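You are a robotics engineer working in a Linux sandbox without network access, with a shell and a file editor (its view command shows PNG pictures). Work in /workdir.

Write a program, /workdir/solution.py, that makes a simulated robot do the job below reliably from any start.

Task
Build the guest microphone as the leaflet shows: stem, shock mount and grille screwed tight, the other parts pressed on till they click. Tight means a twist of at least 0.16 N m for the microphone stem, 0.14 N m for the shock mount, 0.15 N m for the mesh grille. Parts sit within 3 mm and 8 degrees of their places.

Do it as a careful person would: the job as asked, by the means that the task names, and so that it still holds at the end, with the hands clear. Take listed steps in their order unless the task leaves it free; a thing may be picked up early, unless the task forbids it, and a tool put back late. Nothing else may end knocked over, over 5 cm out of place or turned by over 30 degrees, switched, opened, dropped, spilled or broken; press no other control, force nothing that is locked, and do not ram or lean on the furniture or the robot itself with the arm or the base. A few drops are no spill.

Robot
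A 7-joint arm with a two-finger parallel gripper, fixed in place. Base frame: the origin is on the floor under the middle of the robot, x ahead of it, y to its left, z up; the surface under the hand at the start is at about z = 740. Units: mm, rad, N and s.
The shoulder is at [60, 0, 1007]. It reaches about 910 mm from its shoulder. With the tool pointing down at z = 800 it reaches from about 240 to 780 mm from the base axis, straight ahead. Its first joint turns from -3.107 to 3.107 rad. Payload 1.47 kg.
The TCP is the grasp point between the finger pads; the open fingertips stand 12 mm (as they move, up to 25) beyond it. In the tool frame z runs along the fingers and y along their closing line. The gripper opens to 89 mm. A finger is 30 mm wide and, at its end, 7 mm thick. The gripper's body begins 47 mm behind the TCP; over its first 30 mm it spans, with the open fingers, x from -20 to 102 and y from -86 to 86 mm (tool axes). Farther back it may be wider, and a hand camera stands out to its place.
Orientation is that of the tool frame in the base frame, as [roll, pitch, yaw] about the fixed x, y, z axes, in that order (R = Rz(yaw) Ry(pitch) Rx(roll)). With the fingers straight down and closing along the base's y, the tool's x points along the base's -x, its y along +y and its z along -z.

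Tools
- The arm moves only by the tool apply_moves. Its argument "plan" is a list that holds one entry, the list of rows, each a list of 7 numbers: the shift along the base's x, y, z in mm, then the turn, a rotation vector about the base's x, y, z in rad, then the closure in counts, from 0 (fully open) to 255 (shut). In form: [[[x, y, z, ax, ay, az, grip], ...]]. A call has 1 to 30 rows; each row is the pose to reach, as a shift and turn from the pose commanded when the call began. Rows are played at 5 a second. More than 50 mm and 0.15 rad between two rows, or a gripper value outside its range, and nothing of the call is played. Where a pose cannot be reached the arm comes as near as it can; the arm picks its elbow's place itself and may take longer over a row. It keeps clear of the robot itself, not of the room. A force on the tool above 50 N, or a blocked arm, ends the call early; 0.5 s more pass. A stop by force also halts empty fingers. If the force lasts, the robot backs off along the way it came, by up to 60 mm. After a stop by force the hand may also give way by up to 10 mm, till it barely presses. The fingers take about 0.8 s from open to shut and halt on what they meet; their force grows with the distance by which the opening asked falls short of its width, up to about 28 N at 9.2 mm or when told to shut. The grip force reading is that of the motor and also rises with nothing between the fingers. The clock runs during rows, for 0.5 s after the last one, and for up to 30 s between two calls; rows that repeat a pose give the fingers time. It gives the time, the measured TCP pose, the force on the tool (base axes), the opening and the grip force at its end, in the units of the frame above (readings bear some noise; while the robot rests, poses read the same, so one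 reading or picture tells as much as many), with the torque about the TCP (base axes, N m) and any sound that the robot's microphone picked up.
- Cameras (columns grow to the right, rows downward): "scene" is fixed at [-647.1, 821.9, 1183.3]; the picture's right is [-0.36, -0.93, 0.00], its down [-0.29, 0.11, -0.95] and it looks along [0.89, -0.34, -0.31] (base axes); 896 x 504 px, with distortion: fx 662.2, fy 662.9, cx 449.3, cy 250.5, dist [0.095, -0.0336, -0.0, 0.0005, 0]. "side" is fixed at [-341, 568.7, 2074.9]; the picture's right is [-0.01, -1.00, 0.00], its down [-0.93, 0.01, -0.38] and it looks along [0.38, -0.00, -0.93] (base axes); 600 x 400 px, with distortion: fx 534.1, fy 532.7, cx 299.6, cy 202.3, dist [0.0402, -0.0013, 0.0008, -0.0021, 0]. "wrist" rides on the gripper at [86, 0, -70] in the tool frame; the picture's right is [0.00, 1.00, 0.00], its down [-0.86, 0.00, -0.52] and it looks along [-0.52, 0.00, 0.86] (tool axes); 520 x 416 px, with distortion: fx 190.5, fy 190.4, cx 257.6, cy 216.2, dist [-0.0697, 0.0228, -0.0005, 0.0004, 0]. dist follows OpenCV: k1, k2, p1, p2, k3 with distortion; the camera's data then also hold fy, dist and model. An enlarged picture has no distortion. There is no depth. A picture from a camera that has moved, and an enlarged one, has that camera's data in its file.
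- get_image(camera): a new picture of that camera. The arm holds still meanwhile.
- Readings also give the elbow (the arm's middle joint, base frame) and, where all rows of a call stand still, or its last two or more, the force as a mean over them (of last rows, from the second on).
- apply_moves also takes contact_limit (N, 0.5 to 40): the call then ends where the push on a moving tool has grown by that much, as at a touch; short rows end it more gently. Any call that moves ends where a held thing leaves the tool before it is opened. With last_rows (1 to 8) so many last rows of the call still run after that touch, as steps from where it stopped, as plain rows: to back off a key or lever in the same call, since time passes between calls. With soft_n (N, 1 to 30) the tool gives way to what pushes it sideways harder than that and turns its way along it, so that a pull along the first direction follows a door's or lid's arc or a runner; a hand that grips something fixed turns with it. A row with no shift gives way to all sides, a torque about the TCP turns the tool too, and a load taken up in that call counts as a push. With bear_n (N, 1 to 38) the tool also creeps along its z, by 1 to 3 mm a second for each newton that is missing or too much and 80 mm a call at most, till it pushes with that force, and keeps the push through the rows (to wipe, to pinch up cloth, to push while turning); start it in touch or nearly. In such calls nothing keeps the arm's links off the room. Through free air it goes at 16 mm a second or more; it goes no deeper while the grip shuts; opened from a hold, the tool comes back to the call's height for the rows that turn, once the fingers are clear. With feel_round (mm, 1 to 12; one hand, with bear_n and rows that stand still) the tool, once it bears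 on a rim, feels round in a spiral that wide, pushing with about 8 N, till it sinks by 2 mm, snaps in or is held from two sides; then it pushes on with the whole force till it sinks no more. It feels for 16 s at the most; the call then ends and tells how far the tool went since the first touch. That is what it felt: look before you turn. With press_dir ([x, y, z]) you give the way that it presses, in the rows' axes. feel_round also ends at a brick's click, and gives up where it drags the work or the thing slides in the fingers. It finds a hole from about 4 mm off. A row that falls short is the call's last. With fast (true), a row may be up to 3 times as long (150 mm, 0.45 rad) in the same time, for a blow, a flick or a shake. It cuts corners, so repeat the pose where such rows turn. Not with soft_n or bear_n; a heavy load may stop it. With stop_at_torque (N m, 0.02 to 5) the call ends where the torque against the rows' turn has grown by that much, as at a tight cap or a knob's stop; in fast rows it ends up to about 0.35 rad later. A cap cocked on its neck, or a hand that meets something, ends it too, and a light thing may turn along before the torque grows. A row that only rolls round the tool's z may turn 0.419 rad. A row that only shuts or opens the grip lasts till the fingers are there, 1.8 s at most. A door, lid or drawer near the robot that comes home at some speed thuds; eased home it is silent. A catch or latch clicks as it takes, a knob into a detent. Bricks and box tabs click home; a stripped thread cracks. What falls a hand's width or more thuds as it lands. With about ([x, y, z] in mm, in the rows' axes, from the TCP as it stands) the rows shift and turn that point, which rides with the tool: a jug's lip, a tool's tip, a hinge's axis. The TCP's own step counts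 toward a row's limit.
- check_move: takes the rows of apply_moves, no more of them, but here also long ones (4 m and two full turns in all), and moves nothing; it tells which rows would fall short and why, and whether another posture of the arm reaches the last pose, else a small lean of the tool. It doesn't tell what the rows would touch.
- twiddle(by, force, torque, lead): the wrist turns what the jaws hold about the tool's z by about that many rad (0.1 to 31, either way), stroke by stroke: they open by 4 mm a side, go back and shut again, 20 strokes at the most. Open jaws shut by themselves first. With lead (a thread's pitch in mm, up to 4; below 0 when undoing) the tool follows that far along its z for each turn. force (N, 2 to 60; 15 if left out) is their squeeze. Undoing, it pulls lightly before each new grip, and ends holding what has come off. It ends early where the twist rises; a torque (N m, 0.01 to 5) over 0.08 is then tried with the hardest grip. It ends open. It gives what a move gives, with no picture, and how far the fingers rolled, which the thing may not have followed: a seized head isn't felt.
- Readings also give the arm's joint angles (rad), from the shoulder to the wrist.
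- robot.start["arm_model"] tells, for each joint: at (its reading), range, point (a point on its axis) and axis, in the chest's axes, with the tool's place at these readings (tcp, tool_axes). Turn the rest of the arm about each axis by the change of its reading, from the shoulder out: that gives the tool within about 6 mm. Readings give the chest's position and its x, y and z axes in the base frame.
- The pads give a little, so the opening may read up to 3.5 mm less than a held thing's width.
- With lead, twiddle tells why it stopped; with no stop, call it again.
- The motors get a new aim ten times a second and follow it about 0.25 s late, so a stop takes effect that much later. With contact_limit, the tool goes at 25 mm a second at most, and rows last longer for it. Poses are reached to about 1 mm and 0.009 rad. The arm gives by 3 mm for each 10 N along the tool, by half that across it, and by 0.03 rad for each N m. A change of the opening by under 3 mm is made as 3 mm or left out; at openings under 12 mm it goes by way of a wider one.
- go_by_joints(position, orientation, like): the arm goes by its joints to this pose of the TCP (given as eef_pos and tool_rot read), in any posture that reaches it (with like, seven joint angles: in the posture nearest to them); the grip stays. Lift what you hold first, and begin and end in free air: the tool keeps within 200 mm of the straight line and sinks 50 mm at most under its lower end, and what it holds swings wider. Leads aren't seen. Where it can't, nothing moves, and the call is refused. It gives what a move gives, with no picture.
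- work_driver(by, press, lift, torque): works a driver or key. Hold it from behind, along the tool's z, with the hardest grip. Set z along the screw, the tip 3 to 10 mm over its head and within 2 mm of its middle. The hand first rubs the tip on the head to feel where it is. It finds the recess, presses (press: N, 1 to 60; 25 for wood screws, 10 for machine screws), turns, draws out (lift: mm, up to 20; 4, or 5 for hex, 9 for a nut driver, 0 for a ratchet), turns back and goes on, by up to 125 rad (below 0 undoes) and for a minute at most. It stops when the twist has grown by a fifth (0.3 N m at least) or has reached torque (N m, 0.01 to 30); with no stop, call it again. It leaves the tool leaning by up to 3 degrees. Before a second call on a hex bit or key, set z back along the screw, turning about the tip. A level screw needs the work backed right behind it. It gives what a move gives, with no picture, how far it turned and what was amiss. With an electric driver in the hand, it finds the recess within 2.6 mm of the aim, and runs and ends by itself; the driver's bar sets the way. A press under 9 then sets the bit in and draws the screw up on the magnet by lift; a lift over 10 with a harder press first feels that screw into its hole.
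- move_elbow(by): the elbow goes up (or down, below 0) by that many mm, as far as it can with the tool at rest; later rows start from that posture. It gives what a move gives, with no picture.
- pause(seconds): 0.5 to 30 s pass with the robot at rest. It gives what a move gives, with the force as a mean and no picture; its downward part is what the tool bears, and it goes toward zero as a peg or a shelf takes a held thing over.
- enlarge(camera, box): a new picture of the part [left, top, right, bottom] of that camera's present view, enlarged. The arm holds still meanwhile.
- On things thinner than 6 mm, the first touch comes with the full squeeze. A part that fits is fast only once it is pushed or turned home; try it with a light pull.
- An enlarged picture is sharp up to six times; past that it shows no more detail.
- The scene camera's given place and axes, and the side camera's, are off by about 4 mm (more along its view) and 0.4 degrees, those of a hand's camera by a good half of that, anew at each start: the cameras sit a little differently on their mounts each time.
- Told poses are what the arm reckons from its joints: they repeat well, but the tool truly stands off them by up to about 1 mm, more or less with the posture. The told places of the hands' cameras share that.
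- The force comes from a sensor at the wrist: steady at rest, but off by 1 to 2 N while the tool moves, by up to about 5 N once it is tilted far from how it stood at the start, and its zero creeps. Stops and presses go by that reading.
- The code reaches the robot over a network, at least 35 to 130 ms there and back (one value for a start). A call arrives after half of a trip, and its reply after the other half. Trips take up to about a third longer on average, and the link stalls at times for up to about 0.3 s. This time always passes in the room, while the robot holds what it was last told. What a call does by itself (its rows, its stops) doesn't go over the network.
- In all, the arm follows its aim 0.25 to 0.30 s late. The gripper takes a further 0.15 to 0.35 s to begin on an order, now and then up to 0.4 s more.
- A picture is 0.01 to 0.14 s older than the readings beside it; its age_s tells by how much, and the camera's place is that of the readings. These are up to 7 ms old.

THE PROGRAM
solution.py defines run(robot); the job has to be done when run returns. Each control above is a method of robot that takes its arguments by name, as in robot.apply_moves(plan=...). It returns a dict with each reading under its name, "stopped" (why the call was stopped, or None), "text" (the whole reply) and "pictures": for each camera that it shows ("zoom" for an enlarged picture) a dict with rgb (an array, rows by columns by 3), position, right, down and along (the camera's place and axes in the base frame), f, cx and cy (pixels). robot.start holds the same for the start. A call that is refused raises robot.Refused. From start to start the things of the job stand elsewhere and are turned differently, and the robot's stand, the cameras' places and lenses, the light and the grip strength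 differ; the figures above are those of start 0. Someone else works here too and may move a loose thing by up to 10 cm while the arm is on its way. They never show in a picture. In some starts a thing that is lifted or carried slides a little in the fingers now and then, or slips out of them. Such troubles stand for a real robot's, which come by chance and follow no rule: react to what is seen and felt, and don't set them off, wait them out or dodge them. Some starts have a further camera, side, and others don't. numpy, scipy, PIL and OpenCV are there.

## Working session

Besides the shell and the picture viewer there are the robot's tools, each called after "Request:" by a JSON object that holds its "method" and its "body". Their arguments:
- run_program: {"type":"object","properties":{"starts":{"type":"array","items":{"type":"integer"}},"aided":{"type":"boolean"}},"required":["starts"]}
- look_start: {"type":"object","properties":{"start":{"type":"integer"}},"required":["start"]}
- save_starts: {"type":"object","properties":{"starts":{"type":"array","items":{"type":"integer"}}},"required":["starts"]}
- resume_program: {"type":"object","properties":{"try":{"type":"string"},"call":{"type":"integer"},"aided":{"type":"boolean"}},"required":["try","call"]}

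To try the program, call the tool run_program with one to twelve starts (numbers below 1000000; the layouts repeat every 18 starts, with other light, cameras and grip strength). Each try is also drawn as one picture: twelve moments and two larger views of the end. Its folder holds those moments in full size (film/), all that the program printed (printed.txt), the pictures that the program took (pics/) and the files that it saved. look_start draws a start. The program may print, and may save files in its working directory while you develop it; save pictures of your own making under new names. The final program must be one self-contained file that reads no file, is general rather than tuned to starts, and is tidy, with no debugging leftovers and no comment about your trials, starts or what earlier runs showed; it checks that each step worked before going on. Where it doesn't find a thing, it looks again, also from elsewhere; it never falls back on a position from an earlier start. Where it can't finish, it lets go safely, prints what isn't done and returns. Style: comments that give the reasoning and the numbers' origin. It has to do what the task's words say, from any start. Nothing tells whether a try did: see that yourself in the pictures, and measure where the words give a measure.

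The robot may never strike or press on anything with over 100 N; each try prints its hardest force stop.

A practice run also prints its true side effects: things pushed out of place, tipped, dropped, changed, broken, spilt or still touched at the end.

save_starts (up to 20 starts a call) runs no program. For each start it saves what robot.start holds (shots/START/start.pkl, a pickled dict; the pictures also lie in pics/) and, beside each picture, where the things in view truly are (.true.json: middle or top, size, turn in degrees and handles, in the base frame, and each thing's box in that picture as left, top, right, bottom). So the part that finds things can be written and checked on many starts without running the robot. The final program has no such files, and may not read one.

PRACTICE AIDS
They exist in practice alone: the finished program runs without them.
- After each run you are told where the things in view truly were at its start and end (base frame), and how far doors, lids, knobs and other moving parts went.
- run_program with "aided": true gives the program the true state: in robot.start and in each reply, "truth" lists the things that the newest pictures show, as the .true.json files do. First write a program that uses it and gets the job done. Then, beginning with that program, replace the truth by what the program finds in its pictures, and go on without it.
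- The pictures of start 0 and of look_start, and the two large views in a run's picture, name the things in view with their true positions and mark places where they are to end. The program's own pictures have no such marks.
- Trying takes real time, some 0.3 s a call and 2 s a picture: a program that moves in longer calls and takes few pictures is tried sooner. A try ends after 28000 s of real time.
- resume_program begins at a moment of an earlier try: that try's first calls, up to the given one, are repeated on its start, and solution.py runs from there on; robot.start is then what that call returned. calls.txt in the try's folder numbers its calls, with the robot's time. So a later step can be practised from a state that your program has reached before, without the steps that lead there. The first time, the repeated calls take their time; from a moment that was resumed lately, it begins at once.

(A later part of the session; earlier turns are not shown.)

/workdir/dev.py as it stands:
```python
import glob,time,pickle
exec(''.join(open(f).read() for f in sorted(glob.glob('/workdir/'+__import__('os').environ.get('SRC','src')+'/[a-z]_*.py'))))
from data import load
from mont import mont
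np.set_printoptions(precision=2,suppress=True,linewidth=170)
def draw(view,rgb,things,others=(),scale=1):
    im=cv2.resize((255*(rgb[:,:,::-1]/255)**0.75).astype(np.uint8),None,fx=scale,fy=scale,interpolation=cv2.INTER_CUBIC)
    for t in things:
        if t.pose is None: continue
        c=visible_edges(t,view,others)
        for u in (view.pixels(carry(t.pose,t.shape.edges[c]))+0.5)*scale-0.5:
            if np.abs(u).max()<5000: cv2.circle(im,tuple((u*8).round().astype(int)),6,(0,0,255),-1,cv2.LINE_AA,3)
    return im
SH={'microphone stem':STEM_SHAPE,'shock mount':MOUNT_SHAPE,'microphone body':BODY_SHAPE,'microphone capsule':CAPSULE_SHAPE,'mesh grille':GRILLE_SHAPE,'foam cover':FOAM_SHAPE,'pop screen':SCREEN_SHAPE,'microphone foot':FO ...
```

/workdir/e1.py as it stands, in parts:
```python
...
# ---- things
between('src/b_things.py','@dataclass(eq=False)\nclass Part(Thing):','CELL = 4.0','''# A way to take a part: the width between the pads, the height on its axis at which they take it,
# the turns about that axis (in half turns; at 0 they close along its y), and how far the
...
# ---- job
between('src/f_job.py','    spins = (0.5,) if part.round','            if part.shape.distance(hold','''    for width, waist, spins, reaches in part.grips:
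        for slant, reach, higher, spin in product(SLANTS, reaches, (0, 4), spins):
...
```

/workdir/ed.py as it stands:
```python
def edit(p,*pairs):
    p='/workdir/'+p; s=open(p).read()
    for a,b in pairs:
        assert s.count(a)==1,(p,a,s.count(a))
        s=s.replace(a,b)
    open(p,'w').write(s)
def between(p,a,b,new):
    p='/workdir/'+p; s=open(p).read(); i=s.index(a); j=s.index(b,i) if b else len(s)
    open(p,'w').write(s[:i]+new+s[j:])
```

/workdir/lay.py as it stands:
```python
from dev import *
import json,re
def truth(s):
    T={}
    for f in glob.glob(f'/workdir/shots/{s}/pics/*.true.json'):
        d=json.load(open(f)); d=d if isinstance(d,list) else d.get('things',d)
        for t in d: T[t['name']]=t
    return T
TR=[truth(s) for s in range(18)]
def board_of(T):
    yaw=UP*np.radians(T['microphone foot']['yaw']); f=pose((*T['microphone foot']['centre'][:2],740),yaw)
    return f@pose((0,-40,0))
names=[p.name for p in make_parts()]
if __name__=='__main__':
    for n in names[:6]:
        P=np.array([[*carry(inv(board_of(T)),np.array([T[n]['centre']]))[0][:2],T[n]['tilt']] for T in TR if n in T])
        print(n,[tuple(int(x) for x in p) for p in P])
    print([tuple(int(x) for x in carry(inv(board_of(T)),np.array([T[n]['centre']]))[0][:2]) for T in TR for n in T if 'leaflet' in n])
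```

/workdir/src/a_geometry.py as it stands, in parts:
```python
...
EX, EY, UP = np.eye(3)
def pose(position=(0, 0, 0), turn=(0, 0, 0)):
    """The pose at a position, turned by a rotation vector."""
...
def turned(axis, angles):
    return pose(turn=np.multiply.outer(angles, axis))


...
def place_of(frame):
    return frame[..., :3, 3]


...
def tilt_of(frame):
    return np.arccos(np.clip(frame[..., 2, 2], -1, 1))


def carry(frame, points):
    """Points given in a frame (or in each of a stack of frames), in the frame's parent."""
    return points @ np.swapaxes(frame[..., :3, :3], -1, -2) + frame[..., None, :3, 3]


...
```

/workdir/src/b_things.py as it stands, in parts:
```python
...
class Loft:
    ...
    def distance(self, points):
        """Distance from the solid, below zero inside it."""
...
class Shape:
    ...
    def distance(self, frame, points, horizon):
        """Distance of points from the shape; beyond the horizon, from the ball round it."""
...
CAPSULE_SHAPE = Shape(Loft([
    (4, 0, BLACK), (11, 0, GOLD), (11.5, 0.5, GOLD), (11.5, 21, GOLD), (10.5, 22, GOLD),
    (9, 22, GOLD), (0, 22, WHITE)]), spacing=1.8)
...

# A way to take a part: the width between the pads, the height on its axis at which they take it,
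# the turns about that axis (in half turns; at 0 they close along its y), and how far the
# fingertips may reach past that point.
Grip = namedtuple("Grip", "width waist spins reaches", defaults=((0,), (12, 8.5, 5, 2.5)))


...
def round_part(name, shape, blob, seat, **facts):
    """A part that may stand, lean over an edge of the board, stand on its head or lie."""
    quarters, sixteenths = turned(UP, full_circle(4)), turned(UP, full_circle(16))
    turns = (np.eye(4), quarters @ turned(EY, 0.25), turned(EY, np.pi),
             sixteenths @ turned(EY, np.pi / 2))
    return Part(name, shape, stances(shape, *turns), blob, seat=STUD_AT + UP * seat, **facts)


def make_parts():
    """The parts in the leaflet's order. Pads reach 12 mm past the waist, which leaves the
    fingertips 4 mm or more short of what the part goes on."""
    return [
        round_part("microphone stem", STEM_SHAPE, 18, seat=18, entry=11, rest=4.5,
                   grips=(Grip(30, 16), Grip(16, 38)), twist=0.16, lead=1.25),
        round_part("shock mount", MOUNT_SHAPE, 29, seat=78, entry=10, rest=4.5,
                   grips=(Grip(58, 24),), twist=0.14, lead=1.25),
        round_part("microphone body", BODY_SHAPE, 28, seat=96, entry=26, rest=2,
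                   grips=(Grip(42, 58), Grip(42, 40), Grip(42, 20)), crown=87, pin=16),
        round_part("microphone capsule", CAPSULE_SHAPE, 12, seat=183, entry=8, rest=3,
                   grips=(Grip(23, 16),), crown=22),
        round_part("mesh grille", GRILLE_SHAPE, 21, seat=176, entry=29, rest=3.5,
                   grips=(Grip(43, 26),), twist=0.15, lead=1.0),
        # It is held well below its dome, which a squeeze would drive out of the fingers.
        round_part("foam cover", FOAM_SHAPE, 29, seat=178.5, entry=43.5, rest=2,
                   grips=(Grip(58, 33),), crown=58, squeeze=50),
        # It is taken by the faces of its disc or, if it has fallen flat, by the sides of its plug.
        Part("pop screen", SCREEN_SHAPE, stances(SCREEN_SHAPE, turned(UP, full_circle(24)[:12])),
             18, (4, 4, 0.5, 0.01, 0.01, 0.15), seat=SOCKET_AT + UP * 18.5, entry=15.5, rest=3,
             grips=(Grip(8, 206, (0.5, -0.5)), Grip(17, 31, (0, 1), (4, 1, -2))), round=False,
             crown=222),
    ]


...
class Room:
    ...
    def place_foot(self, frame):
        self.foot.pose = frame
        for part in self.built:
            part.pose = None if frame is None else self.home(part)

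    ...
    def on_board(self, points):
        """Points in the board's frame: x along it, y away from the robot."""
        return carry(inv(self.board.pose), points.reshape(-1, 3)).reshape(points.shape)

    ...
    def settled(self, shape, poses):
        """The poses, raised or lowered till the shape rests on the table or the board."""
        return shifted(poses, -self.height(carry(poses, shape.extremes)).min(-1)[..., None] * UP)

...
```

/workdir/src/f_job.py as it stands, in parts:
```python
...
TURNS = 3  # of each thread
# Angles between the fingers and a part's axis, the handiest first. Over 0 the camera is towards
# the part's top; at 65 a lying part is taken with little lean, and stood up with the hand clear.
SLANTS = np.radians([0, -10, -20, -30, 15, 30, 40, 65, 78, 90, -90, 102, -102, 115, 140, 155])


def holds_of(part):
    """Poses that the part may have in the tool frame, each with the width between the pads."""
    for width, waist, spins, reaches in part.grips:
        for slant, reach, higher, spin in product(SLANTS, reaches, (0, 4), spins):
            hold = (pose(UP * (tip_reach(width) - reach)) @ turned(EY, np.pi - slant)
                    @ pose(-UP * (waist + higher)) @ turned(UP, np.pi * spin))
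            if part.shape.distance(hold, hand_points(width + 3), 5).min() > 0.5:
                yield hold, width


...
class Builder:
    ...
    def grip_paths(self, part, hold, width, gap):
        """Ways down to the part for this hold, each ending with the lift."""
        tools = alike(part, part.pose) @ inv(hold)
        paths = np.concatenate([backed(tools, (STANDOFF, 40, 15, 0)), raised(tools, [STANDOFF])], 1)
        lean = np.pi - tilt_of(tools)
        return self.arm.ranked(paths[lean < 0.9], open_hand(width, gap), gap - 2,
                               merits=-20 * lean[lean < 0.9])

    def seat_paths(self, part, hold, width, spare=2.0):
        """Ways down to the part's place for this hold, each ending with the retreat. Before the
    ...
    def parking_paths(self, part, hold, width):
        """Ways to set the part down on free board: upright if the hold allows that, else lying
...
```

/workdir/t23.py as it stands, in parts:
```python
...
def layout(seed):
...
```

```bash
cd /workdir && cat src/e_eyes.py
```

```text
# ----------------------------------------------------------------------------------------------
# Looking for things with the hand's camera
# ----------------------------------------------------------------------------------------------

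LEAST_MERIT = 0.75  # seen closely, a round part in its true pose scores 0.9 to 1.6
LEAST_FAR_MERIT = 0.5  # from afar, 0.7 or more
LEAST_SUPPORT = 0.3  # edges found: 0.45 to 0.9 of a thing that is there, under 0.2 of one gone
LEVEL_SPREAD = np.array([1, 1, 0, 0, 0, 0.015])  # of a thing that rests flat: x, y and heading


class Eyes:
    def __init__(self, robot, arm, room):
        self.robot, self.arm, self.room = robot, arm, room
        self.lens = robot.start["pictures"]["wrist"]
        self.mounting = inv(arm.tool) @ camera_pose(self.lens)  # as told, in the tool frame
        self.correction = None  # of that, once it has been measured
        self.tint = None
        self.sweeps = 0
        self.in_doubt = True  # whether things need a new survey
        # The board shows in the first pictures well enough to tell where to look closer.
        patch = green_patch([View(picture) for picture in robot.start["pictures"].values()])
        ahead = np.arctan2(arm.tool[1, 3], arm.tool[0, 3])
        under_hand = turned(UP, ahead - np.pi / 2) @ pose((0, 500, TABLE_Z))
        room.board.pose = patch[0] if patch else under_hand

    def take(self, box):
        """An enlarged picture, with the gripper blanked out."""
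        try:
            reply = self.robot.enlarge(camera="wrist", box=[float(side) for side in box])
        except self.robot.Refused as refusal:
            raise Setback(f"a picture was refused ({refusal})") from refusal
        view = View(reply["pictures"]["zoom"], self.tint)
        if self.correction is not None:
            view.frame = view.frame @ self.correction
        pieces = [carry(self.arm.tool, piece) for piece in gripper_pieces(self.arm.opening)]
        view.logs = blanked(view, view.logs, pieces)
        return view

    def zoom(self, point, radius):
        """A picture of a ball round a point."""
        lens, (rows, columns) = self.lens, self.lens["rgb"].shape[:2]
        seen = carry(inv(self.arm.tool @ self.mounting), point[None])[0]
        depth = max(seen[2], 30)
        ray = np.clip(seen[:2] / depth, -1.3, 1.3)
        bend = 1 + lens["dist"][0] * (ray @ ray) + lens["dist"][1] * (ray @ ray) ** 2
        middle = np.array([lens["cx"], lens["cy"]]) + lens["f"] * ray * bend
        # Off the axis a ball's picture is stretched; past six times there is no more detail.
        half = max(lens["f"] * radius / depth * np.sqrt(1 + ray @ ray), rows / 12)
        half = min(half, rows / 2) * np.array([columns / rows, 1])
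        middle = np.clip(middle, half, np.array([columns, rows]) - half)
        return self.take([*(middle - half), *(middle + half)])

    def look_at(self, thing):
        return self.zoom(thing.centre, thing.shape.radius + 12)

    def sweep(self):
        """Wide pictures from four stations; each sweep turns the hand another way."""
        arm, (rows, columns) = self.arm, self.lens["rgb"].shape[:2]
        turn = (0, 0.5, -0.5, 1.2, -1.2)[self.sweeps % 5]
        self.sweeps += 1
        views = []
        # With the camera on the far side and a lean of 0.2 rad, the picture above the fingers
        # spans the board and the table's near edge; with 0.7, the board and the leaflet.
        for along, lean in ((-170, 0.2), (0, 0.2), (0, 0.7), (170, 0.2)):
            hand = turned(EX, lean) @ turned(UP, turn - np.pi / 2) @ HAND_DOWN
            offsets = grid([0, -40, 40], [0, -50, 50], [0, 60, 200])
            stations = self.room.board.pose @ pose(offsets + (along, -60, SAFE_Z + 20 - TABLE_Z))
            paths = arm.ranked((stations @ hand)[:, None], arm.moving_points(), 20,
                               merits=-length(offsets))
            if arm.go_to_first(paths) is None:
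                continue
            for left in (0, 0.41):
                view = self.take([left * columns, 0, (left + 0.59) * columns, 0.59 * rows])
                view.logs = blanked(view, view.logs, hulls_of([arm.held] if arm.held else []))
                views.append(view)
        return views

    def find_board(self):
        """Sweeps till the pictures hold the whole board, and gives them."""
        board, expected = self.room.board, self.room.board.pose
        for aside in (-0.6, 0.6, -1.2, 0.3, -0.3, 0):
            views = self.sweep()
            if self.correction is not None and views:  # it is measured already, and fixed
                return views
            patch = green_patch(views) if views else None
            if patch is None:
                board.pose = turned(UP, aside) @ expected  # look further round the robot
                continue
            moved = length(place_of(patch[0]) - place_of(board.pose))
            board.pose = patch[0]
            if moved < 100 and np.abs(patch[1] - BOARD_SIZE).max() < 40:
                self.tint = np.median(np.concatenate([view.tones[view.green] for view in views]), 0)
                for view in views:
                    view.tint = self.tint
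                return views
        raise Setback("the work board is not in sight")

    def spot(self, thing, views, allowed, last):
        """The thing's pose in wide pictures, or None; the last known pose is tried too."""
        room = self.room
        own = [thing, room.holder] if thing.shape is SCREEN_SHAPE else [thing]
        search = Search(thing, views, room, left_out=room.known(but=own))
        if thing.blob:  # the patch may be that of its thick end alone
            offsets = grid(*[np.linspace(-1, 1, 5)] * 2, [0]) * thing.blob
            guesses = search.guesses(search.places(allowed), offsets)
        else:  # too large to make a patch of its own: try it everywhere
            guesses = search.guesses([np.zeros(3)], MAP[::7, ::7][allowed[::7, ::7]])
        merit, found = search.best(guesses)
        if last is not None and search.best([last])[0] > max(merit - 0.15, LEAST_FAR_MERIT):
            return last  # which may come from a closer look
        return found if merit > LEAST_FAR_MERIT else None

    def survey(self):
        """Finds anew all that is loose on and round the board."""
        room = self.room
        views = self.find_board()
        self.sort_out(views)
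        if self.correction is None:
            self.calibrate(views)
            for thing in room.known(but=[room.foot]):  # the corrected pictures tell better
                thing.pose = None
            fit_edges(room.board, views, 5 * LEVEL_SPREAD, [room.foot])
            self.sort_out(views)
        self.in_doubt = False

    def sort_out(self, views):
        """Tells from wide pictures what is where."""
        room = self.room
        screen, near = room.parts[-1], room.beyond_board(MAP) < 220
        loose = [part for part in room.parts if part not in [*room.built, self.arm.held]]
        last = {thing: thing.pose for thing in [room.foot, *loose]}
        # A part that is partly on can't be made out from afar; it goes where the foot goes.
        riders = [part for part in loose if room.near_home(part)]
        loose = [part for part in loose if part not in riders]
        assembly = room.assembly()
        if self.correction is not None:  # from afar it may seem turned round; it is known better
            turn = heading_of(inv(room.board.pose) @ room.foot.pose)
            assembly.stances = stances(assembly.shape, turned(UP, turn + np.linspace(-1, 1, 9)))
        for thing in last:
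            thing.pose = None
        room.place_foot(None)
        found = self.spot(assembly, views, near, last[room.foot])
        room.place_foot(last[room.foot] if found is None else found)
        for part in riders:
            part.pose = room.foot.pose @ inv(last[room.foot]) @ last[part]
        if room.leaflet.pose is None:
            behind = (np.abs(room.on_board(MAP)[..., :2] - (0, 310)) < (250, 130)).all(2)
            room.leaflet.pose = self.spot(room.leaflet, views, behind, None)
        # Large and plainly coloured parts go first, so that they can't be taken for the others.
        for part in sorted(loose, key=lambda part: (part.round, part.twist > 0, -part.blob)):
            part.pose = self.spot(part, views, near, last[part])
            if part is screen and room.holder.pose is None:
                room.holder.pose = screen.pose
            elif part is screen and screen.pose is None:
                screen.pose = self.spot(room.fallen_screen, views, near, None)
        for part in loose:  # what did not show is still kept clear of
            part.pose = last[part] if part.pose is None else part.pose
        self.map_clutter(views)
        if found is None:
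            raise Setback("the microphone foot is not in sight")
        if room.holder.pose is None:  # the hand must not go down beside a tall thing unseen
            raise Setback("the pop screen is not in sight")

    def map_clutter(self, views):
        """Marks the cells that no picture shows as bare table or board, or as a known thing."""
        room = self.room
        bare = [blanked(view, view.likeness[..., [BOARD, WOOD]].max(2), hulls_of(room.known()))
                for view in views]
        maps = from_above(views, bare, TABLE_Z)
        unknown = np.isfinite(maps).any(0) & (np.nan_to_num(maps).max(0) < 0.25)
        unknown &= room.on_board(MAP)[..., 1] > -BOARD_SIZE[1] / 2  # nearer lies the floor
        # What is under 20 mm wide is a shadow or a fringe.
        unknown = cv2.morphologyEx(np.uint8(unknown), cv2.MORPH_OPEN, np.ones((5, 5), np.uint8))
        room.clutter = cv2.distanceTransform(1 - unknown, cv2.DIST_L2, 5).clip(0, 250) * CELL

    def calibrate(self, far_views):
        """Measures where the camera sits on the hand, and corrects the far pictures by that: the
        foot must be in one place in near pictures with the hand rolled all round. An error in
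        the camera's aim cannot be told from one in its place, and is taken up with it."""
        arm, room, foot = self.arm, self.room, self.room.foot
        near_views = []
        outward = np.arctan2(foot.centre[1], foot.centre[0])
        for roll in (0.8, 2.3, -0.8, -2.3):
            stations = (pose(foot.centre + np.outer((145, 200, 260), UP))
                        @ turned(UP, outward + np.pi + roll) @ HAND_DOWN)
            paths = arm.ranked(stations[:, None], arm.moving_points(), 25, merits=(40, 20, 0))
            if arm.go_to_first(paths) is not None:
                near_views.append(self.look_at(foot))
        results, others = [], room.known(but=[foot])
        for flip in (0, np.pi):  # from afar, the foot's two ends look alike
            trial = Thing(foot.name, foot.shape, pose=foot.pose @ turned(UP, flip))
            views = list(map(copy, near_views))
            fit = fit_edges(trial, views, 5 * LEVEL_SPREAD, others, (8, 6, 4, 3, 2, 2, 1.3, 1.3),
                            camera_spread=2.5)  # as the data sheet gives it
            supports = [fit_edges(copy(trial), [view], LEVEL_SPREAD, others, (1.3,)).support
                        for view in views]
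            results.append((supports, trial.pose, fit.correction))
        supports, found, correction = max(results, key=lambda result: sum(result[0]))
        if len(supports) < 2 or min(supports) < LEAST_SUPPORT:
            raise Setback("the foot is not where it seemed to be")
        foot.pose, self.correction = found, correction
        for view in far_views:
            view.frame = view.frame @ correction

    def close_views(self, thing):
        """Pictures of a thing from three sides, from as near as the arm can safely come."""
        arm, centre, radius = self.arm, thing.centre, thing.shape.radius
        across = np.cross(unit(centre * (1, 1, 0)), UP)
        hands = (turned(across, np.array([0, 0.45]))[:, None] @ turned(UP, full_circle(12))
                 @ HAND_DOWN).reshape(-1, 4, 4)
        # Where in the picture the thing shall be (above the fingers), and how far off.
        aims = unit(grid([-0.45, 0, 0.45], [-0.6, -0.3, 0], [1]))
        aims = np.concatenate([aims * (distance + 1.2 * radius) for distance in (160, 260)])
        places = centre - carry(hands @ self.mounting, aims)
        tools = shifted(hands[:, None], places).reshape(-1, 4, 4)
        sights = place_of(tools @ self.mounting) - centre
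        lines = centre + sights[:, None] * np.linspace(0.15, 1, 18)[:, None]
        openness = self.room.distance(lines, ignore=[thing, arm.held]).min(1).clip(0, 25)
        # From about 30 degrees off the vertical both a part's top and its side show.
        merits = openness - length(sights) / 25 - 30 * np.abs(np.arccos(unit(sights)[:, 2]) - 0.52)
        views = []
        for _ in range(3):
            apart = np.min([length(unit(sights) - unit(view.eye - centre)) for view in views]
                           + [np.full(len(tools), 0.7)], axis=0)
            paths = arm.ranked(tools[:, None], arm.moving_points(), 25, merits=merits + 50 * apart)
            if arm.go_to_first(paths) is not None:
                views.append(self.zoom(centre, radius + 20))
        return views

    def find_on_seat(self, part, views):
        """The part's pose if it is on its place, partly on or askew; else None. Among things of
        like colours, only its edges tell."""
        home = self.room.home(part)
        askew = pose(UP * part.entry, np.cross(UP, turned(UP, full_circle(6))[:, :3, 0]) * 0.35)
        partly = pose(np.outer(np.arange(0, part.entry + 3, 4), UP))
        trials = [Thing(part.name, part.shape, pose=home @ guess) for guess in [*partly, *askew]]
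        others = self.room.known(but=[part])
        supports = [fit_edges(trial, views, part.shake, others).support for trial in trials]
        return trials[np.argmax(supports)].pose if max(supports) > 1.4 * LEAST_SUPPORT else None

    def inspect(self, part):
        """Takes a close look where the part is believed to be; tells whether it is there."""
        room = self.room
        views = self.close_views(part)
        if not views:
            raise Setback("the hand can't get near enough to see it")
        found = self.find_on_seat(part, views) if room.near_home(part) else None
        if found is None:
            search = Search(part, views, room)
            near = grid(*[np.linspace(-20, 20, 5)] * 2, [0])
            merit, found = search.best([part.pose, *search.guesses([part.centre], near)])
            if found is not None:
                merit, found = search.best([found, *search.look_alikes(found)])
            # The standing pop screen is thin and scores less, but nothing else resembles it.
            unmistakable = not part.round and found is not None and tilt_of(found) < 0.5
            if merit < (LEAST_FAR_MERIT if unmistakable else LEAST_MERIT):
                return False
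        # The pop screen's faces look alike. Standing, it is to face on the foot as it does now;
        # lying, its upper face is to end away from the microphone, where the hand has room.
        backward = not part.round and found[:3, 0] @ (room.foot.pose[:3, 0] - UP) < 0
        part.pose = found @ turned(UP, np.pi * backward)
        if not part.round and length(place_of(found) - place_of(room.holder.pose)) < 10:
            room.holder.pose = part.pose
        return True

    def locate(self, part):
        room = self.room
        if part.pose is not None and not room.near_home(part):  # it may have slipped in mid-air
            part.pose = room.settled(part.shape, part.pose)
        for attempt in range(5):
            if attempt == 2:  # it may have dropped onto its own place
                part.pose = shifted(room.home(part), UP * part.rest)
            elif attempt or part.pose is None:
                self.survey()
            if part.pose is not None:
                believed = part.centre
                # Far from where it was believed, it may have been half out of the pictures.
                if self.inspect(part) and (length(part.centre - believed) < 15
                                           or self.inspect(part)):
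                    return
            part.pose = None
        raise Setback("it is nowhere in sight")

    def check(self, thing, view, spread, if_hidden=False):
        """Corrects a thing's pose from one picture; tells whether the thing is there."""
        trial = copy(thing)
        others = [other for other in self.room.known() if other.name != thing.name]
        fit = fit_edges(trial, [view], spread, others)
        if fit.support > LEAST_SUPPORT:
            thing.pose = trial.pose
        return fit.support > LEAST_SUPPORT if fit.count else if_hidden

    def check_hold(self, views):
        """Corrects the held part's pose in the fingers; tells whether it was made out.

        The pads fix it across them, so it can only slide and swing between them.
        """
        arm, part = self.arm, self.arm.held
        views = [view.evened(part) for view in views]
        sight = (part.centre - views[0].eye) @ arm.tool[:3, :3]
        axes = turned(EY, np.arctan2(sight[0], sight[2]))  # the tool's, with z along that line
        for view in views:
            view.frame = inv(arm.tool @ axes) @ view.frame
        flattening = arm.opening / arm.held_width if part.squeeze else 1
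        squashed = inv(arm.hold) @ np.diag([1, flattening, 1, 1]) @ arm.hold
        middle, down = pose(part.shape.centre), -UP @ (arm.tool @ axes)[:3, :3]
        before = inv(axes) @ arm.hold @ middle

        def fitted(x, z, swing, swing_spread):
            spread = (2.5, 0.4, 2.5, 0.004, swing_spread, 0.004)
            start = pose((x, 0, z), EY * swing) @ inv(axes) @ arm.hold
            trial = Thing(part.name, part.shape, pose=start @ squashed)
            fit, found = fit_edges(trial, views, spread), trial.pose @ inv(squashed)
            # One camera tells distance only to 4 mm, and hardly at all for the pop screen, which
            # it sees on edge. But a part either stays put, or its weight draws it straight down.
            step = step_between(before, found @ middle)
            drop = step[0] / down[0] if abs(step[0]) > 1.5 else 0
            error = step[2] - (drop * down[2] if 0 < drop < 18 else 0)
            if abs(error) < (4 if part.round else 12) and length(step[3:]) < 0.04:
                line = place_of(found @ middle) - views[0].eye
                found = shifted(found, -line * error / line[2])
            return fit, found

        def merit(fit, found):
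            """Counts edges, lest a pose gain by hiding some. Long slides are the rarer ones, and
            swings rarer still."""
            step = step_between(before, found @ middle)
            gain = (fit.support - LEAST_SUPPORT) * fit.count / max(kept.count, 50)
            return gain - 0.002 * length(step[:3]) - 5 * min(length(step[3:]), 0.15) ** 2

        kept, found = fitted(0, 0, 0, 0.008)
        fit = kept
        strides = grid([-7, 0, 7], [-7, 0, 7], [0])
        if kept.support < 1.5 * LEAST_SUPPORT:  # try all that the pads could still hold
            swings = np.outer((4 / part.shape.radius, 0.35, 0.6), (-1, 1)).ravel()
            strides = grid(*[np.arange(-21, 22, 7)] * 2, swings)
        results = [fitted(drop * down[0], drop * down[2], 0, 0.008) for drop in (4, 8, 12, 16)]
        results += [fitted(*stride, 0.05) for stride in strides]
        slid = max(results, key=lambda result: merit(*result))
        if merit(*slid) > merit(kept, found) + 0.08:
            fit, found = slid
        # Empty fingers stay at the foam's opening, and a few edges behind them can pass for its
        # outline. So it must also show its colour: a share of 0.5 or so, against 0.1 when gone.
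        there = fit.support > LEAST_SUPPORT and (
            not part.squeeze or colour_share(part.shape, found, views[-1]) > 0.25)
        if there:
            arm.take_hold(part, axes @ found)
        return there
```

```bash
cd /workdir && grep -l "parking_paths" t*.py; sed -n 1,60p t52.py; echo ------; cat harness.py; ls runs/077_start171/o | head -40
```

```text
t17.py
t23.py
t8.py
t9.py
import glob,re,pickle,sys,numpy as np
exec(open('solution.py').read())
start=pickle.load(open(sorted(glob.glob('shots/*/start.pkl'))[0],'rb'))
K=Kinematics(start)
num=lambda s:np.array([float(x) for x in re.findall(r'-?\d+\.?\d*',s)])
rows=[]
for f in sorted(glob.glob(sys.argv[1]+'/log.txt')):
    L=open(f).read().split('\n')
    foot=[l for l in L if l.startswith('  = microphone foot')][0]
    c=num(re.search(r'c=(\[[^]]*\])',foot).group(1)); yaw=np.radians(float(re.search(r'yaw=(-?[\d.]+)',foot).group(1)))
    ey=np.array([-np.sin(yaw),np.cos(yaw)]); ey*=np.sign(ey@c[:2])
    q=None; name=None
    for l in L:
        if l.startswith(('insert','park')): name=l.split(' cpu')[0]
        m=re.search(r' n=(\d+) .* q=(\[[^]]*\])',l)
        if not m: continue
        q2=num(m.group(2))
        if name and int(m.group(1))>=8:
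            P=place_of(K.forward(np.linspace(q,q2,30))[0]); y=(P[:,:2]-c[:2])@ey+40
            rows.append((f[5:-8],name,y[0],y.min(),y.max())); name=None
        q=q2
A=np.array([r[2:] for r in rows])
print(len(A),'start<-70',(A[:,0]<-70).mean(),'start<-100',(A[:,0]<-100).mean(),'min<-100',(A[:,1]<-100).mean(),'min<-130',(A[:,1]<-130).mean(),'bulge>20',(A[:,1]<np.minimum(A[:,0],0)-20).mean())
for r in sorted(rows,key=lambda r:r[3])[:25]: print(r[0],r[1],np.round(r[2:]))
------
# development wrapper: logs calls, fits and truth
import time as _t, traceback as _tb, os as _os, pickle as _pk
_log=open('log.txt','w',buffering=1); _truth={}; _B=[None]; _n=[0]; _last=[None]; _views=[]
np.set_printoptions(precision=2,suppress=True,linewidth=200)
def L(*a): print(*a,file=_log)
class _Proxy:
    def __init__(s,r):
        s._r=r; s.start=r.start; s.Refused=r.Refused; s._note(r.start)
    def _note(s,r):
        for t in r.get('truth') or []:
            o=_truth.get(t['name']); _truth[t['name']]=t
            if o and np.linalg.norm(np.subtract(o['centre'],t['centre']))>8 and not(_B[0] and _B[0].arm.held and _B[0].arm.held.name==t['name']): L(f"  TRUTH {t['name']} {o['centre']} -> {t['centre']} tilt {t['tilt']} at #{_n[0]}")
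    def __getattr__(s,name):
        f=getattr(s._r,name)
        def g(**k):
            _n[0]+=1
            try: r=f(**k)
            except Exception as e: L(f'  #{_n[0]} {name} REFUSED {e}'); raise
            s._note(r)
            if name in('apply_moves','move_elbow'):
                rows=k.get('plan',[[[0]]])[0]; o={a:b for a,b in k.items() if a not in('plan','press_dir')}
                L(f"  #{_n[0]} t={r['time_s']} n={len(rows)} {np.array(rows[-1])} {o or ''} -> {r['eef_pos']} w={r['gripper_width']} F={r['force']} Mz={r['moment'][2]} q={np.array(r['joint angles'])} {r.get('heard') or ''} {(r['stopped'] or '')[:90]}")
            elif name=='check_move':
                if 'every row' not in r['text']: L(f'  #{_n[0]} check {r["text"][:200]}')
            elif name=='enlarge': _last[0]=r['pictures']['zoom']['rgb']
            return r
        return g
def _err(t):
    tr=_truth.get(t.name)
    if t is None: return 'none'
    if t.pose is None: return f'{t.name} None'
    s=f'{t.name} c={t.centre.round(1)} tilt={np.degrees(tilt_of(t.pose)):.1f}'
    if tr: s+=f" err={(t.centre-tr['centre']).round(1)} true tilt={tr['tilt']}"
    if t.name in('microphone foot','pop screen'): s+=f" yaw={np.degrees(heading_of(t.pose)):.1f}/{tr and tr['yaw']}"
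    return s
def _draw(view,things,tag):
    im=(255*(view.rgb[:,:,::-1]/255)**0.75).astype(np.uint8).copy()
    im[~np.isfinite(view.logs[...,0])]//=2
    for t in things:
        if t.pose is None: continue
        c=visible_edges(t,view,[o for o in _B[0].room.known() if o.name!=t.name])
        for u in view.pixels(carry(t.pose,t.shape.edges[c])):
            if np.abs(u).max()<5000: cv2.circle(im,tuple((u*8).round().astype(int)),6,(0,0,255),-1,cv2.LINE_AA,3)
    _os.makedirs('o',exist_ok=True); cv2.imwrite(f'o/{view.n:04d}_{tag}.jpg',im)
def _wrap(cls,name,after=None,before=True):
    f=getattr(cls,name)
    def g(self,*a,**k):
        if before: L(f"{name} {a[0].name if a and hasattr(a[0],'name') else ''} cpu={_t.process_time():.0f}")
        try: r=f(self,*a,**k)
        except Setback as e:
            if before: L(f'SETBACK in {name}: {e}')
            raise
        if after: after(self,r,*a,**k)
        return r
    setattr(cls,name,g)
_sup=[0]; _sups=[]; _fe=fit_edges
def fit_edges(*a,**k):
    r=_fe(*a,**k); _sup[0]=r[0]; _sups.append(r[0]); return r
_merit=[0,0]
def _a(s,r,*a): r.rgb=_last[0]; r.n=_n[0]; _views.append(r); del _views[:-12]
_wrap(Eyes,'take',_a,False)
def _a(s,r,*a): _merit[1]=_merit[0]; _merit[0]=r[0]
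_wrap(Search,'best',_a,False)
def _a(s,r,t,*a):
    t=copy(t); t.pose=r
    if t.name=='microphone foot': t.shape=FOOT_SHAPE
    L(f'  spot {_merit[0]:.2f} {_merit[1]:.2f}',_err(t))
_wrap(Eyes,'spot',_a,False)
def _a(s,r):
    for t in s.room.known(): L('  =',_err(t))
    L('  correction',step_between(np.eye(4),s.correction)*[1,1,1,1e3,1e3,1e3])
    for v in _views[-12:]: _draw(v,s.room.known(),'survey')
    cv2.imwrite(f'o/{_n[0]:04d}_clutter.jpg',(s.room.clutter.clip(0,60)*4).astype(np.uint8))
_wrap(Eyes,'survey',_a)
def _a(s,r,*a): L('  calibrate supports',np.array(_sups[-10:]))
_wrap(Eyes,'calibrate',_a)
def _a(s,r,t):
    L(f'  inspect {r} {_merit[0]:.2f}',_err(t))
    for v in _views[-3:]: _draw(v,[t],'inspect')
_wrap(Eyes,'inspect',_a)
def _a(s,r,t,v):
    L('  on_seat',r is not None,np.array(_sups[-12:]))
_wrap(Eyes,'find_on_seat',_a,False)
def _a(s,r,t,v,*a,**k): L(f'  check {r} {_sup[0]:.2f} pic {v.n}',_err(t)); _draw(v,[t]+([s.arm.held] if s.arm.held else []),'check')
_wrap(Eyes,'check',_a,False)
_ch=Eyes.check_hold
def _g(s,vs):
    h=s.arm.hold; p=s.arm.held; del _sups[:]; r=_ch(s,vs); tr=_truth.get(p.name)
    L(f'  hold {r} H0={_sups[0]:.2f} H1={np.nanmax(_sups[1:]):.2f} pic {vs[0].n} moved {step_between(h,s.arm.hold)*[1,1,1,57,57,57]}',_err(p),'tool err',tr and ((p.centre-tr['centre'])@s.arm.tool[:3,:3]).round(1))
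    for v in vs: _draw(v,[p],'hold')
    _pk.dump(dict(name=p.name,hold=h,tool=s.arm.tool,opening=s.arm.opening,truth=tr,views=[(cv2.imencode('.jpg',v.rgb,[1,97])[1],v.frame,v.focal,v.middle) for v in vs]),open(f'o/{vs[0].n:04d}_hold.pkl','wb'))
    return r
Eyes.check_hold=_g
_ap=Builder.approach
def _g(s,p):
    _pk.dump(dict(part=p.name,poses={t.name:t.pose for t in [s.room.board,*s.room.known()]},built=len(s.room.built),clutter=s.room.clutter.astype(np.float16),reply={k:v for k,v in s.arm.reply.items() if k not in('pictures','truth')}),open(f'o/{_n[0]:04d}_room.pkl','wb'))
    return _ap(s,p)
Builder.approach=_g
def _a(s,r,p): L(f'  approach slant={180-np.degrees(tilt_of(r[1])):.0f} lean={180-np.degrees(tilt_of(r[0])):.0f} hold={place_of(r[1])}')
_wrap(Builder,'approach',_a)
def _a(s,r,p): L(f'  inserted over_seat={p.pose[2,3]-s.room.home(p)[2,3]:.1f}')
_wrap(Builder,'insert',_a)
for _m in ('pick','park','screw','press','back_off','advance','retire'): _wrap(Builder,_m)
def _a(s,r,p): L(f'  way_in {p.name} wanted={length(s.room.inward(p.centre)):.0f} got={length(r*np.ones(3)):.0f} at {s.room.on_board(p.centre).round()}')
_wrap(Builder,'way_in',_a,False)
def _a(s,r,*a): _B[0]=s
_wrap(Builder,'__init__',_a,False)
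_run=run
def run(robot):
    t0=_t.time()
    try: _run(_Proxy(robot))
    except Exception: L(_tb.format_exc()); print('CRASH',_tb.format_exc()[-300:])
    L(f'END calls={_n[0]} real={_t.time()-t0:.0f} cpu={_t.process_time():.0f}')
0003_survey.jpg
0004_survey.jpg
0007_survey.jpg
0008_survey.jpg
0011_survey.jpg
0012_survey.jpg
0015_survey.jpg
0016_survey.jpg
0019_survey.jpg
0022_survey.jpg
0026_survey.jpg
0029_clutter.jpg
0029_survey.jpg
0032_inspect.jpg
0037_inspect.jpg
0040_inspect.jpg
0040_room.pkl
0045_check.jpg
0054_check.jpg
0054_hold.jpg
0054_hold.pkl
0055_hold.jpg
0056_check.jpg
0058_check.jpg
0058_hold.jpg
0058_hold.pkl
0059_hold.jpg
0069_check.jpg
0115_check.jpg
0115_survey.jpg
0119_inspect.jpg
0119_survey.jpg
0123_inspect.jpg
0123_survey.jpg
0126_inspect.jpg
0126_survey.jpg
0129_survey.jpg
0130_survey.jpg
0133_survey.jpg
0134_survey.jpg
```

```bash
cd /workdir && cat t23.py; echo -----; cat t17.py | head -50; ls runs/077_start171/o/*room.pkl; grep -n "^approach\|approach slant" runs/077_start171/log.txt
```

```text
from lay import *
import sys
RANGE=[((-220,20),(-60,40)),((-260,-100),(-145,190)),((-65,200),(-130,110)),((-60,160),(-150,140)),((190,320),(-145,150)),((175,330),(-145,145))]
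def layout(seed):
    rng=np.random.default_rng(seed); s=int(rng.integers(18)); T=TR[s]
    class R: start=pickle.load(open(f'shots/{s}/start.pkl','rb')); Refused=Exception
    b=Builder(R()); room=b.room; B=room.board.pose=board_of(T)
    room.place_foot(B@pose((0,40,6))); room.holder.pose=room.parts[6].pose=B@pose((-240,50,6))
    room.leaflet.pose=B@pose((rng.uniform(-40,100),rng.uniform(305,355),133))@turned(UP,rng.uniform(-.25,.25))@pose(-LEAFLET_SHAPE.centre)
    for i,(p,(X,Y)) in enumerate(zip(room.parts,RANGE)):
        while True:
            lie=i in(0,2) or rng.random()<(0.06 if i==3 else 0)
            P=B@pose((rng.uniform(*X),rng.uniform(*Y),30))@turned(UP,rng.uniform(0,7))@turned(EY,np.radians((96 if i==0 else 90)*lie))@pose(-p.shape.centre)
            P=room.settled(p.shape,P)
            if room.distance(carry(P,p.shape.edges)).min()>10: break
        p.pose=P
    return b
def solve(b,part):
    holds=list(holds_of(part)); 
    for k,onward in enumerate((b.seat_paths,b.parking_paths)):
        for gap in (8,4):
            for hold,width in holds:
                paths=b.grip_paths(part,hold,width,gap)
                if len(paths) and len(onward(part,hold,width)): return f"{'SP'[k]}{gap}"
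    return 'XX'
if __name__=='__main__':
  for seed in range(int(sys.argv[1]),int(sys.argv[2])):
    b=layout(seed); room=b.room; out=[]; t0=time.time()
    for part in room.parts[:6]:
        r=solve(b,part); out.append(r)
        room.built.append(part); room.place_foot(room.foot.pose)
    print(seed,*out,round(time.time()-t0),flush=True)
-----
from dev import *
import json
for s in (0,1,2,4,5,6,8,15):
    st=pickle.load(open(f'shots/{s}/start.pkl','rb')); T={}
    for f in glob.glob(f'/workdir/shots/{s}/pics/*.true.json'):
        d=json.load(open(f)); d=d if isinstance(d,list) else d.get('things',d)
        for t in d: T[t['name']]=t
    class R: start=st; Refused=Exception
    b=Builder(R()); room=b.room; arm=b.arm
    yaw=UP*np.radians(T['microphone foot']['yaw'])
    room.board.pose=pose((*T['green work board']['centre'][:2],740),yaw)
    room.built=room.parts[:6]; room.place_foot(pose((*T['microphone foot']['centre'][:2],746),yaw))
    room.holder.pose=pose((*T['pop screen']['centre'][:2],746),yaw)
    part=room.parts[6]; out={}
    for hold,width in holds_of(part):
        sl=round(np.degrees(np.arctan2(hold[0,2],-hold[2,2])))
        if width==8 or sl not in(65,78,-45,-36): continue
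        o=out.setdefault(sl,[0,0,0,0])
        o[0]+=len(b.seat_paths(part,hold,width))>0; o[1]+=len(b.parking_paths(part,hold,width,False))>0
        n=0
        for a in full_circle(8):
            part.pose=room.settled(part.shape,room.board.pose@pose((150,-60,20))@turned(UP,a)@turned(EY,np.pi/2+0.02)@pose(-UP*26))
            n+=len(b.grip_paths(part,hold,width,8))>0
        o[2]=max(o[2],n); o[3]+=n>0; part.pose=None
    print(s,out)
runs/077_start171/o/0040_room.pkl
runs/077_start171/o/0185_room.pkl
runs/077_start171/o/0264_room.pkl
runs/077_start171/o/0308_room.pkl
runs/077_start171/o/0347_room.pkl
runs/077_start171/o/0414_room.pkl
runs/077_start171/o/0457_room.pkl
51:approach microphone stem cpu=43
55:  approach slant=78 lean=18 hold=[-19.56   0.    20.33]
200:approach shock mount cpu=95
203:  approach slant=30 lean=8 hold=[12.    0.   30.02]
282:approach microphone body cpu=100
286:  approach slant=65 lean=25 hold=[-52.57   0.    36.19]
332:approach microphone capsule cpu=104
335:  approach slant=78 lean=17 hold=[-19.56   0.    26.6 ]
377:approach mesh grille cpu=107
380:  approach slant=0 lean=1 hold=[-0.    0.   37.56]
450:approach foam cover cpu=110
453:  approach slant=0 lean=1 hold=[-0.    0.   42.23]
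499:approach pop screen cpu=114
502:  approach slant=20 lean=20 hold=[ 70.46   0.   206.35]
```

```bash
cd /workdir && cat lay.py | head -30; cat > t55.py <<'EOF'
from t23 import *
from collections import defaultdict
def chain(b,part):
    arm=b.arm; out=''; b.uses.clear()
    for n in range(4):
        holds=[(h,w) for h,w in holds_of(part) if b.uses[h.tobytes()]<2]
        aims=[*product([b.seat_paths],(8,4.5)),*product([b.parking_paths],(8,4.5,3))]
        for (onward,gap),(hold,width) in product(aims,holds):
            paths=b.grip_paths(part,hold,width,gap)
            if len(paths):
                on=onward(part,hold,width)
                if len(on): break
        else: return out+'X'
        if onward==b.seat_paths: return out+'S'
        b.uses[hold.tobytes()]+=1
        part.pose=on[0][2]@hold; out+='P%d'%round(np.degrees(tilt_of(part.pose))/90)
    return out+'L'
if __name__=='__main__':
  which=[int(c) for c in sys.argv[3]]; stance=[int(c) for c in sys.argv[4]]
  res=defaultdict(Counter)
  for seed in range(int(sys.argv[1]),int(sys.argv[2])):
    b=layout(seed); room=b.room; B=room.board.pose; rng=np.random.default_rng(seed+999)
    for i,part in enumerate(room.parts[:6]):
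        if i in which:
          for st in stance:
            while True:
                P=B@pose((rng.uniform(-300,300),rng.uniform(-165,150),30))@turned(UP,rng.uniform(0,7))@turned(EY,np.radians((0,96 if i==0 else 90,180)[st]))@pose(-part.shape.centre)
                P=room.settled(part.shape,P)
                if room.distance(carry(P,part.shape.edges),ignore=[part]).min()>8: break
            part.pose=P; at=room.on_board(part.centre).round(); air=room.distance(carry(P,part.shape.edges),ignore=[part]).min()
            r=chain(b,part); res[part.name,st][r]+=1
            if r[-1]!='S': print(seed,part.name,st,r,at,'air',round(air),flush=True)
        room.built.append(part); room.place_foot(room.foot.pose)
  for k,v in res.items(): print(k,dict(v))
EOF
(timeout 550 python t55.py 0 6 012 2 > /tmp/a.txt 2>&1 &) ; timeout 550 python t55.py 0 6 345 2 > /tmp/b.txt 2>&1; sleep 5; cat /tmp/a.txt /tmp/b.txt
```

```text
from dev import *
import json,re
def truth(s):
    T={}
    for f in glob.glob(f'/workdir/shots/{s}/pics/*.true.json'):
        d=json.load(open(f)); d=d if isinstance(d,list) else d.get('things',d)
        for t in d: T[t['name']]=t
    return T
TR=[truth(s) for s in range(18)]
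def board_of(T):
    yaw=UP*np.radians(T['microphone foot']['yaw']); f=pose((*T['microphone foot']['centre'][:2],740),yaw)
    return f@pose((0,-40,0))
names=[p.name for p in make_parts()]
if __name__=='__main__':
    for n in names[:6]:
        P=np.array([[*carry(inv(board_of(T)),np.array([T[n]['centre']]))[0][:2],T[n]['tilt']] for T in TR if n in T])
        print(n,[tuple(int(x) for x in p) for p in P])
    print([tuple(int(x) for x in carry(inv(board_of(T)),np.array([T[n]['centre']]))[0][:2]) for T in TR for n in T if 'leaflet' in n])
0 microphone capsule 2 X [ 167. -111.   17.] air 127
1 microphone capsule 2 X [-178.    2.   17.] air 30
2 microphone capsule 2 X [  68. -160.   11.] air 113
3 microphone capsule 2 X [-72. -52.  17.] air 30
4 microphone capsule 2 X [-187.  -84.   17.] air 49
5 microphone capsule 2 X [-299. -124.   17.] air 83
('microphone capsule', 2) {'X': 6}
('mesh grille', 2) {'P1S': 6}
('foam cover', 2) {'P1S': 6}
```

```bash
cd /workdir && sleep 20; cat /tmp/a.txt; cat > t56.py <<'EOF'
from t55 import *
b=layout(0); room=b.room; part=room.parts[3]; B=room.board.pose
for p in room.parts[:3]: room.built.append(p)
room.place_foot(room.foot.pose)
part.pose=room.settled(part.shape,B@pose((167,-60,30))@turned(EY,np.pi)@pose(-part.shape.centre))
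for waist in (16,11,7,4):
    part.grips=(Grip(23,waist),)
    for hold,width in holds_of(part):
        g=len(b.grip_paths(part,hold,width,8))
        if g:
            pk=b.parking_paths(part,hold,width)
            print(waist,'slant',round(np.degrees(np.arctan2(-hold[0,2],-hold[2,2]))),place_of(hold),g,len(b.seat_paths(part,hold,width)),len(pk),len(pk) and round(np.degrees(tilt_of(pk[0][2]@hold))), len(pk) and round(180-np.degrees(tilt_of(pk[0][2]))))
EOF
python t56.py
```

```text
11 slant -155 [-4.65  0.   12.47] 22 0 0 0 0
7 slant -140 [-4.5   0.   14.58] 20 0 0 0 0
7 slant -140 [-4.5   0.   17.08] 20 0 0 0 0
7 slant -155 [-2.96  0.   13.6 ] 22 0 0 0 0
7 slant -155 [-2.96  0.   16.1 ] 22 0 0 0 0
7 slant -155 [-4.65  0.   12.47] 22 0 0 0 0
4 slant -140 [-2.57  0.   13.38] 20 0 0 0 0
4 slant -140 [-2.57  0.   16.88] 20 0 0 0 0
4 slant -140 [-2.57  0.   19.38] 20 0 0 0 0
4 slant -140 [-5.14  0.   16.31] 20 0 0 0 0
4 slant -155 [-1.69  0.   12.82] 22 0 0 0 0
4 slant -155 [-1.69  0.   16.32] 22 0 0 0 0
4 slant -155 [-3.38  0.   12.69] 22 0 0 0 0
4 slant -155 [-1.69  0.   18.82] 22 0 0 0 0
4 slant -155 [-3.38  0.   15.19] 22 0 0 0 0
```

```bash
cd /workdir && sleep 60; cat /tmp/a.txt; pgrep -af t55
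```

```text
('microphone stem', 2) {'P1S': 6}
('shock mount', 2) {'P1S': 6}
('microphone body', 2) {'P1S': 6}
```

```bash
cd /workdir && cat > /tmp/e.py <<'EOF'
from ed import *
edit('src/b_things.py',
('''# A way to take a part: the width between the pads, the height on its axis at which they take it,
# the turns about that axis (in half turns; at 0 they close along its y), and how far the
# fingertips may reach past that point.
Grip = namedtuple("Grip", "width waist spins reaches", defaults=((0,), (12, 8.5, 5, 2.5)))
''','''# Degrees between the fingers and a part's axis, the handiest first. Over 0 the camera is towards
# the part's top; at 65 a lying part is taken with little lean, and stood up with the hand clear.
SLANTS = (0, -10, -20, -30, 15, 30, 40, 65, 78, 90, -90, 102, -102, 115, 140, 155)
# A way to take a part: the width between the pads, the height on its axis at which they take it,
# the turns about that axis (in half turns; at 0 they close along its y), how far the fingertips
# may reach past that point, and the slants.
Grip = namedtuple("Grip", "width waist spins reaches slants",
                  defaults=((0,), (12, 8.5, 5, 2.5), SLANTS))
'''),
('''        round_part("microphone capsule", CAPSULE_SHAPE, 12, seat=183, entry=8, rest=3,
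                   grips=(Grip(23, 16),), crown=22),
''','''        # From standing on its head it is laid down in the pads' corners, as it is thinner than they.
        round_part("microphone capsule", CAPSULE_SHAPE, 12, seat=183, entry=8, rest=3,
                   grips=(Grip(23, 16), Grip(23, 12, (0,), (-3,), (140,))), crown=22),
'''))
edit('src/f_job.py',
('''# Angles between the fingers and a part's axis, the handiest first. Over 0 the camera is towards
# the part's top; at 65 a lying part is taken with little lean, and stood up with the hand clear.
SLANTS = np.radians([0, -10, -20, -30, 15, 30, 40, 65, 78, 90, -90, 102, -102, 115, 140, 155])
''',''),
('''    for width, waist, spins, reaches in part.grips:
        for slant, reach, higher, spin in product(SLANTS, reaches, (0, 4), spins):
''','''    for width, waist, spins, reaches, slants in part.grips:
        for slant, reach, higher, spin in product(np.radians(slants), reaches, (0, 4), spins):
'''))
EOF
PYTHONPATH=. python /tmp/e.py && (timeout 500 python t55.py 0 20 3 2 > /tmp/a.txt 2>&1 &) ; timeout 500 python t55.py 0 20 3 01 > /tmp/b.txt 2>&1; sleep 5; cat /tmp/a.txt /tmp/b.txt
```

```text
8 microphone capsule 2 X [-257.   92.   17.] air 11
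('microphone capsule', 2) {'P1S': 19, 'X': 1}
8 microphone capsule 0 X [-257.   92.   17.] air 11
17 microphone capsule 1 X [ 48. -34.  18.] air 9
('microphone capsule', 0) {'S': 19, 'X': 1}
('microphone capsule', 1) {'S': 19, 'X': 1}
```

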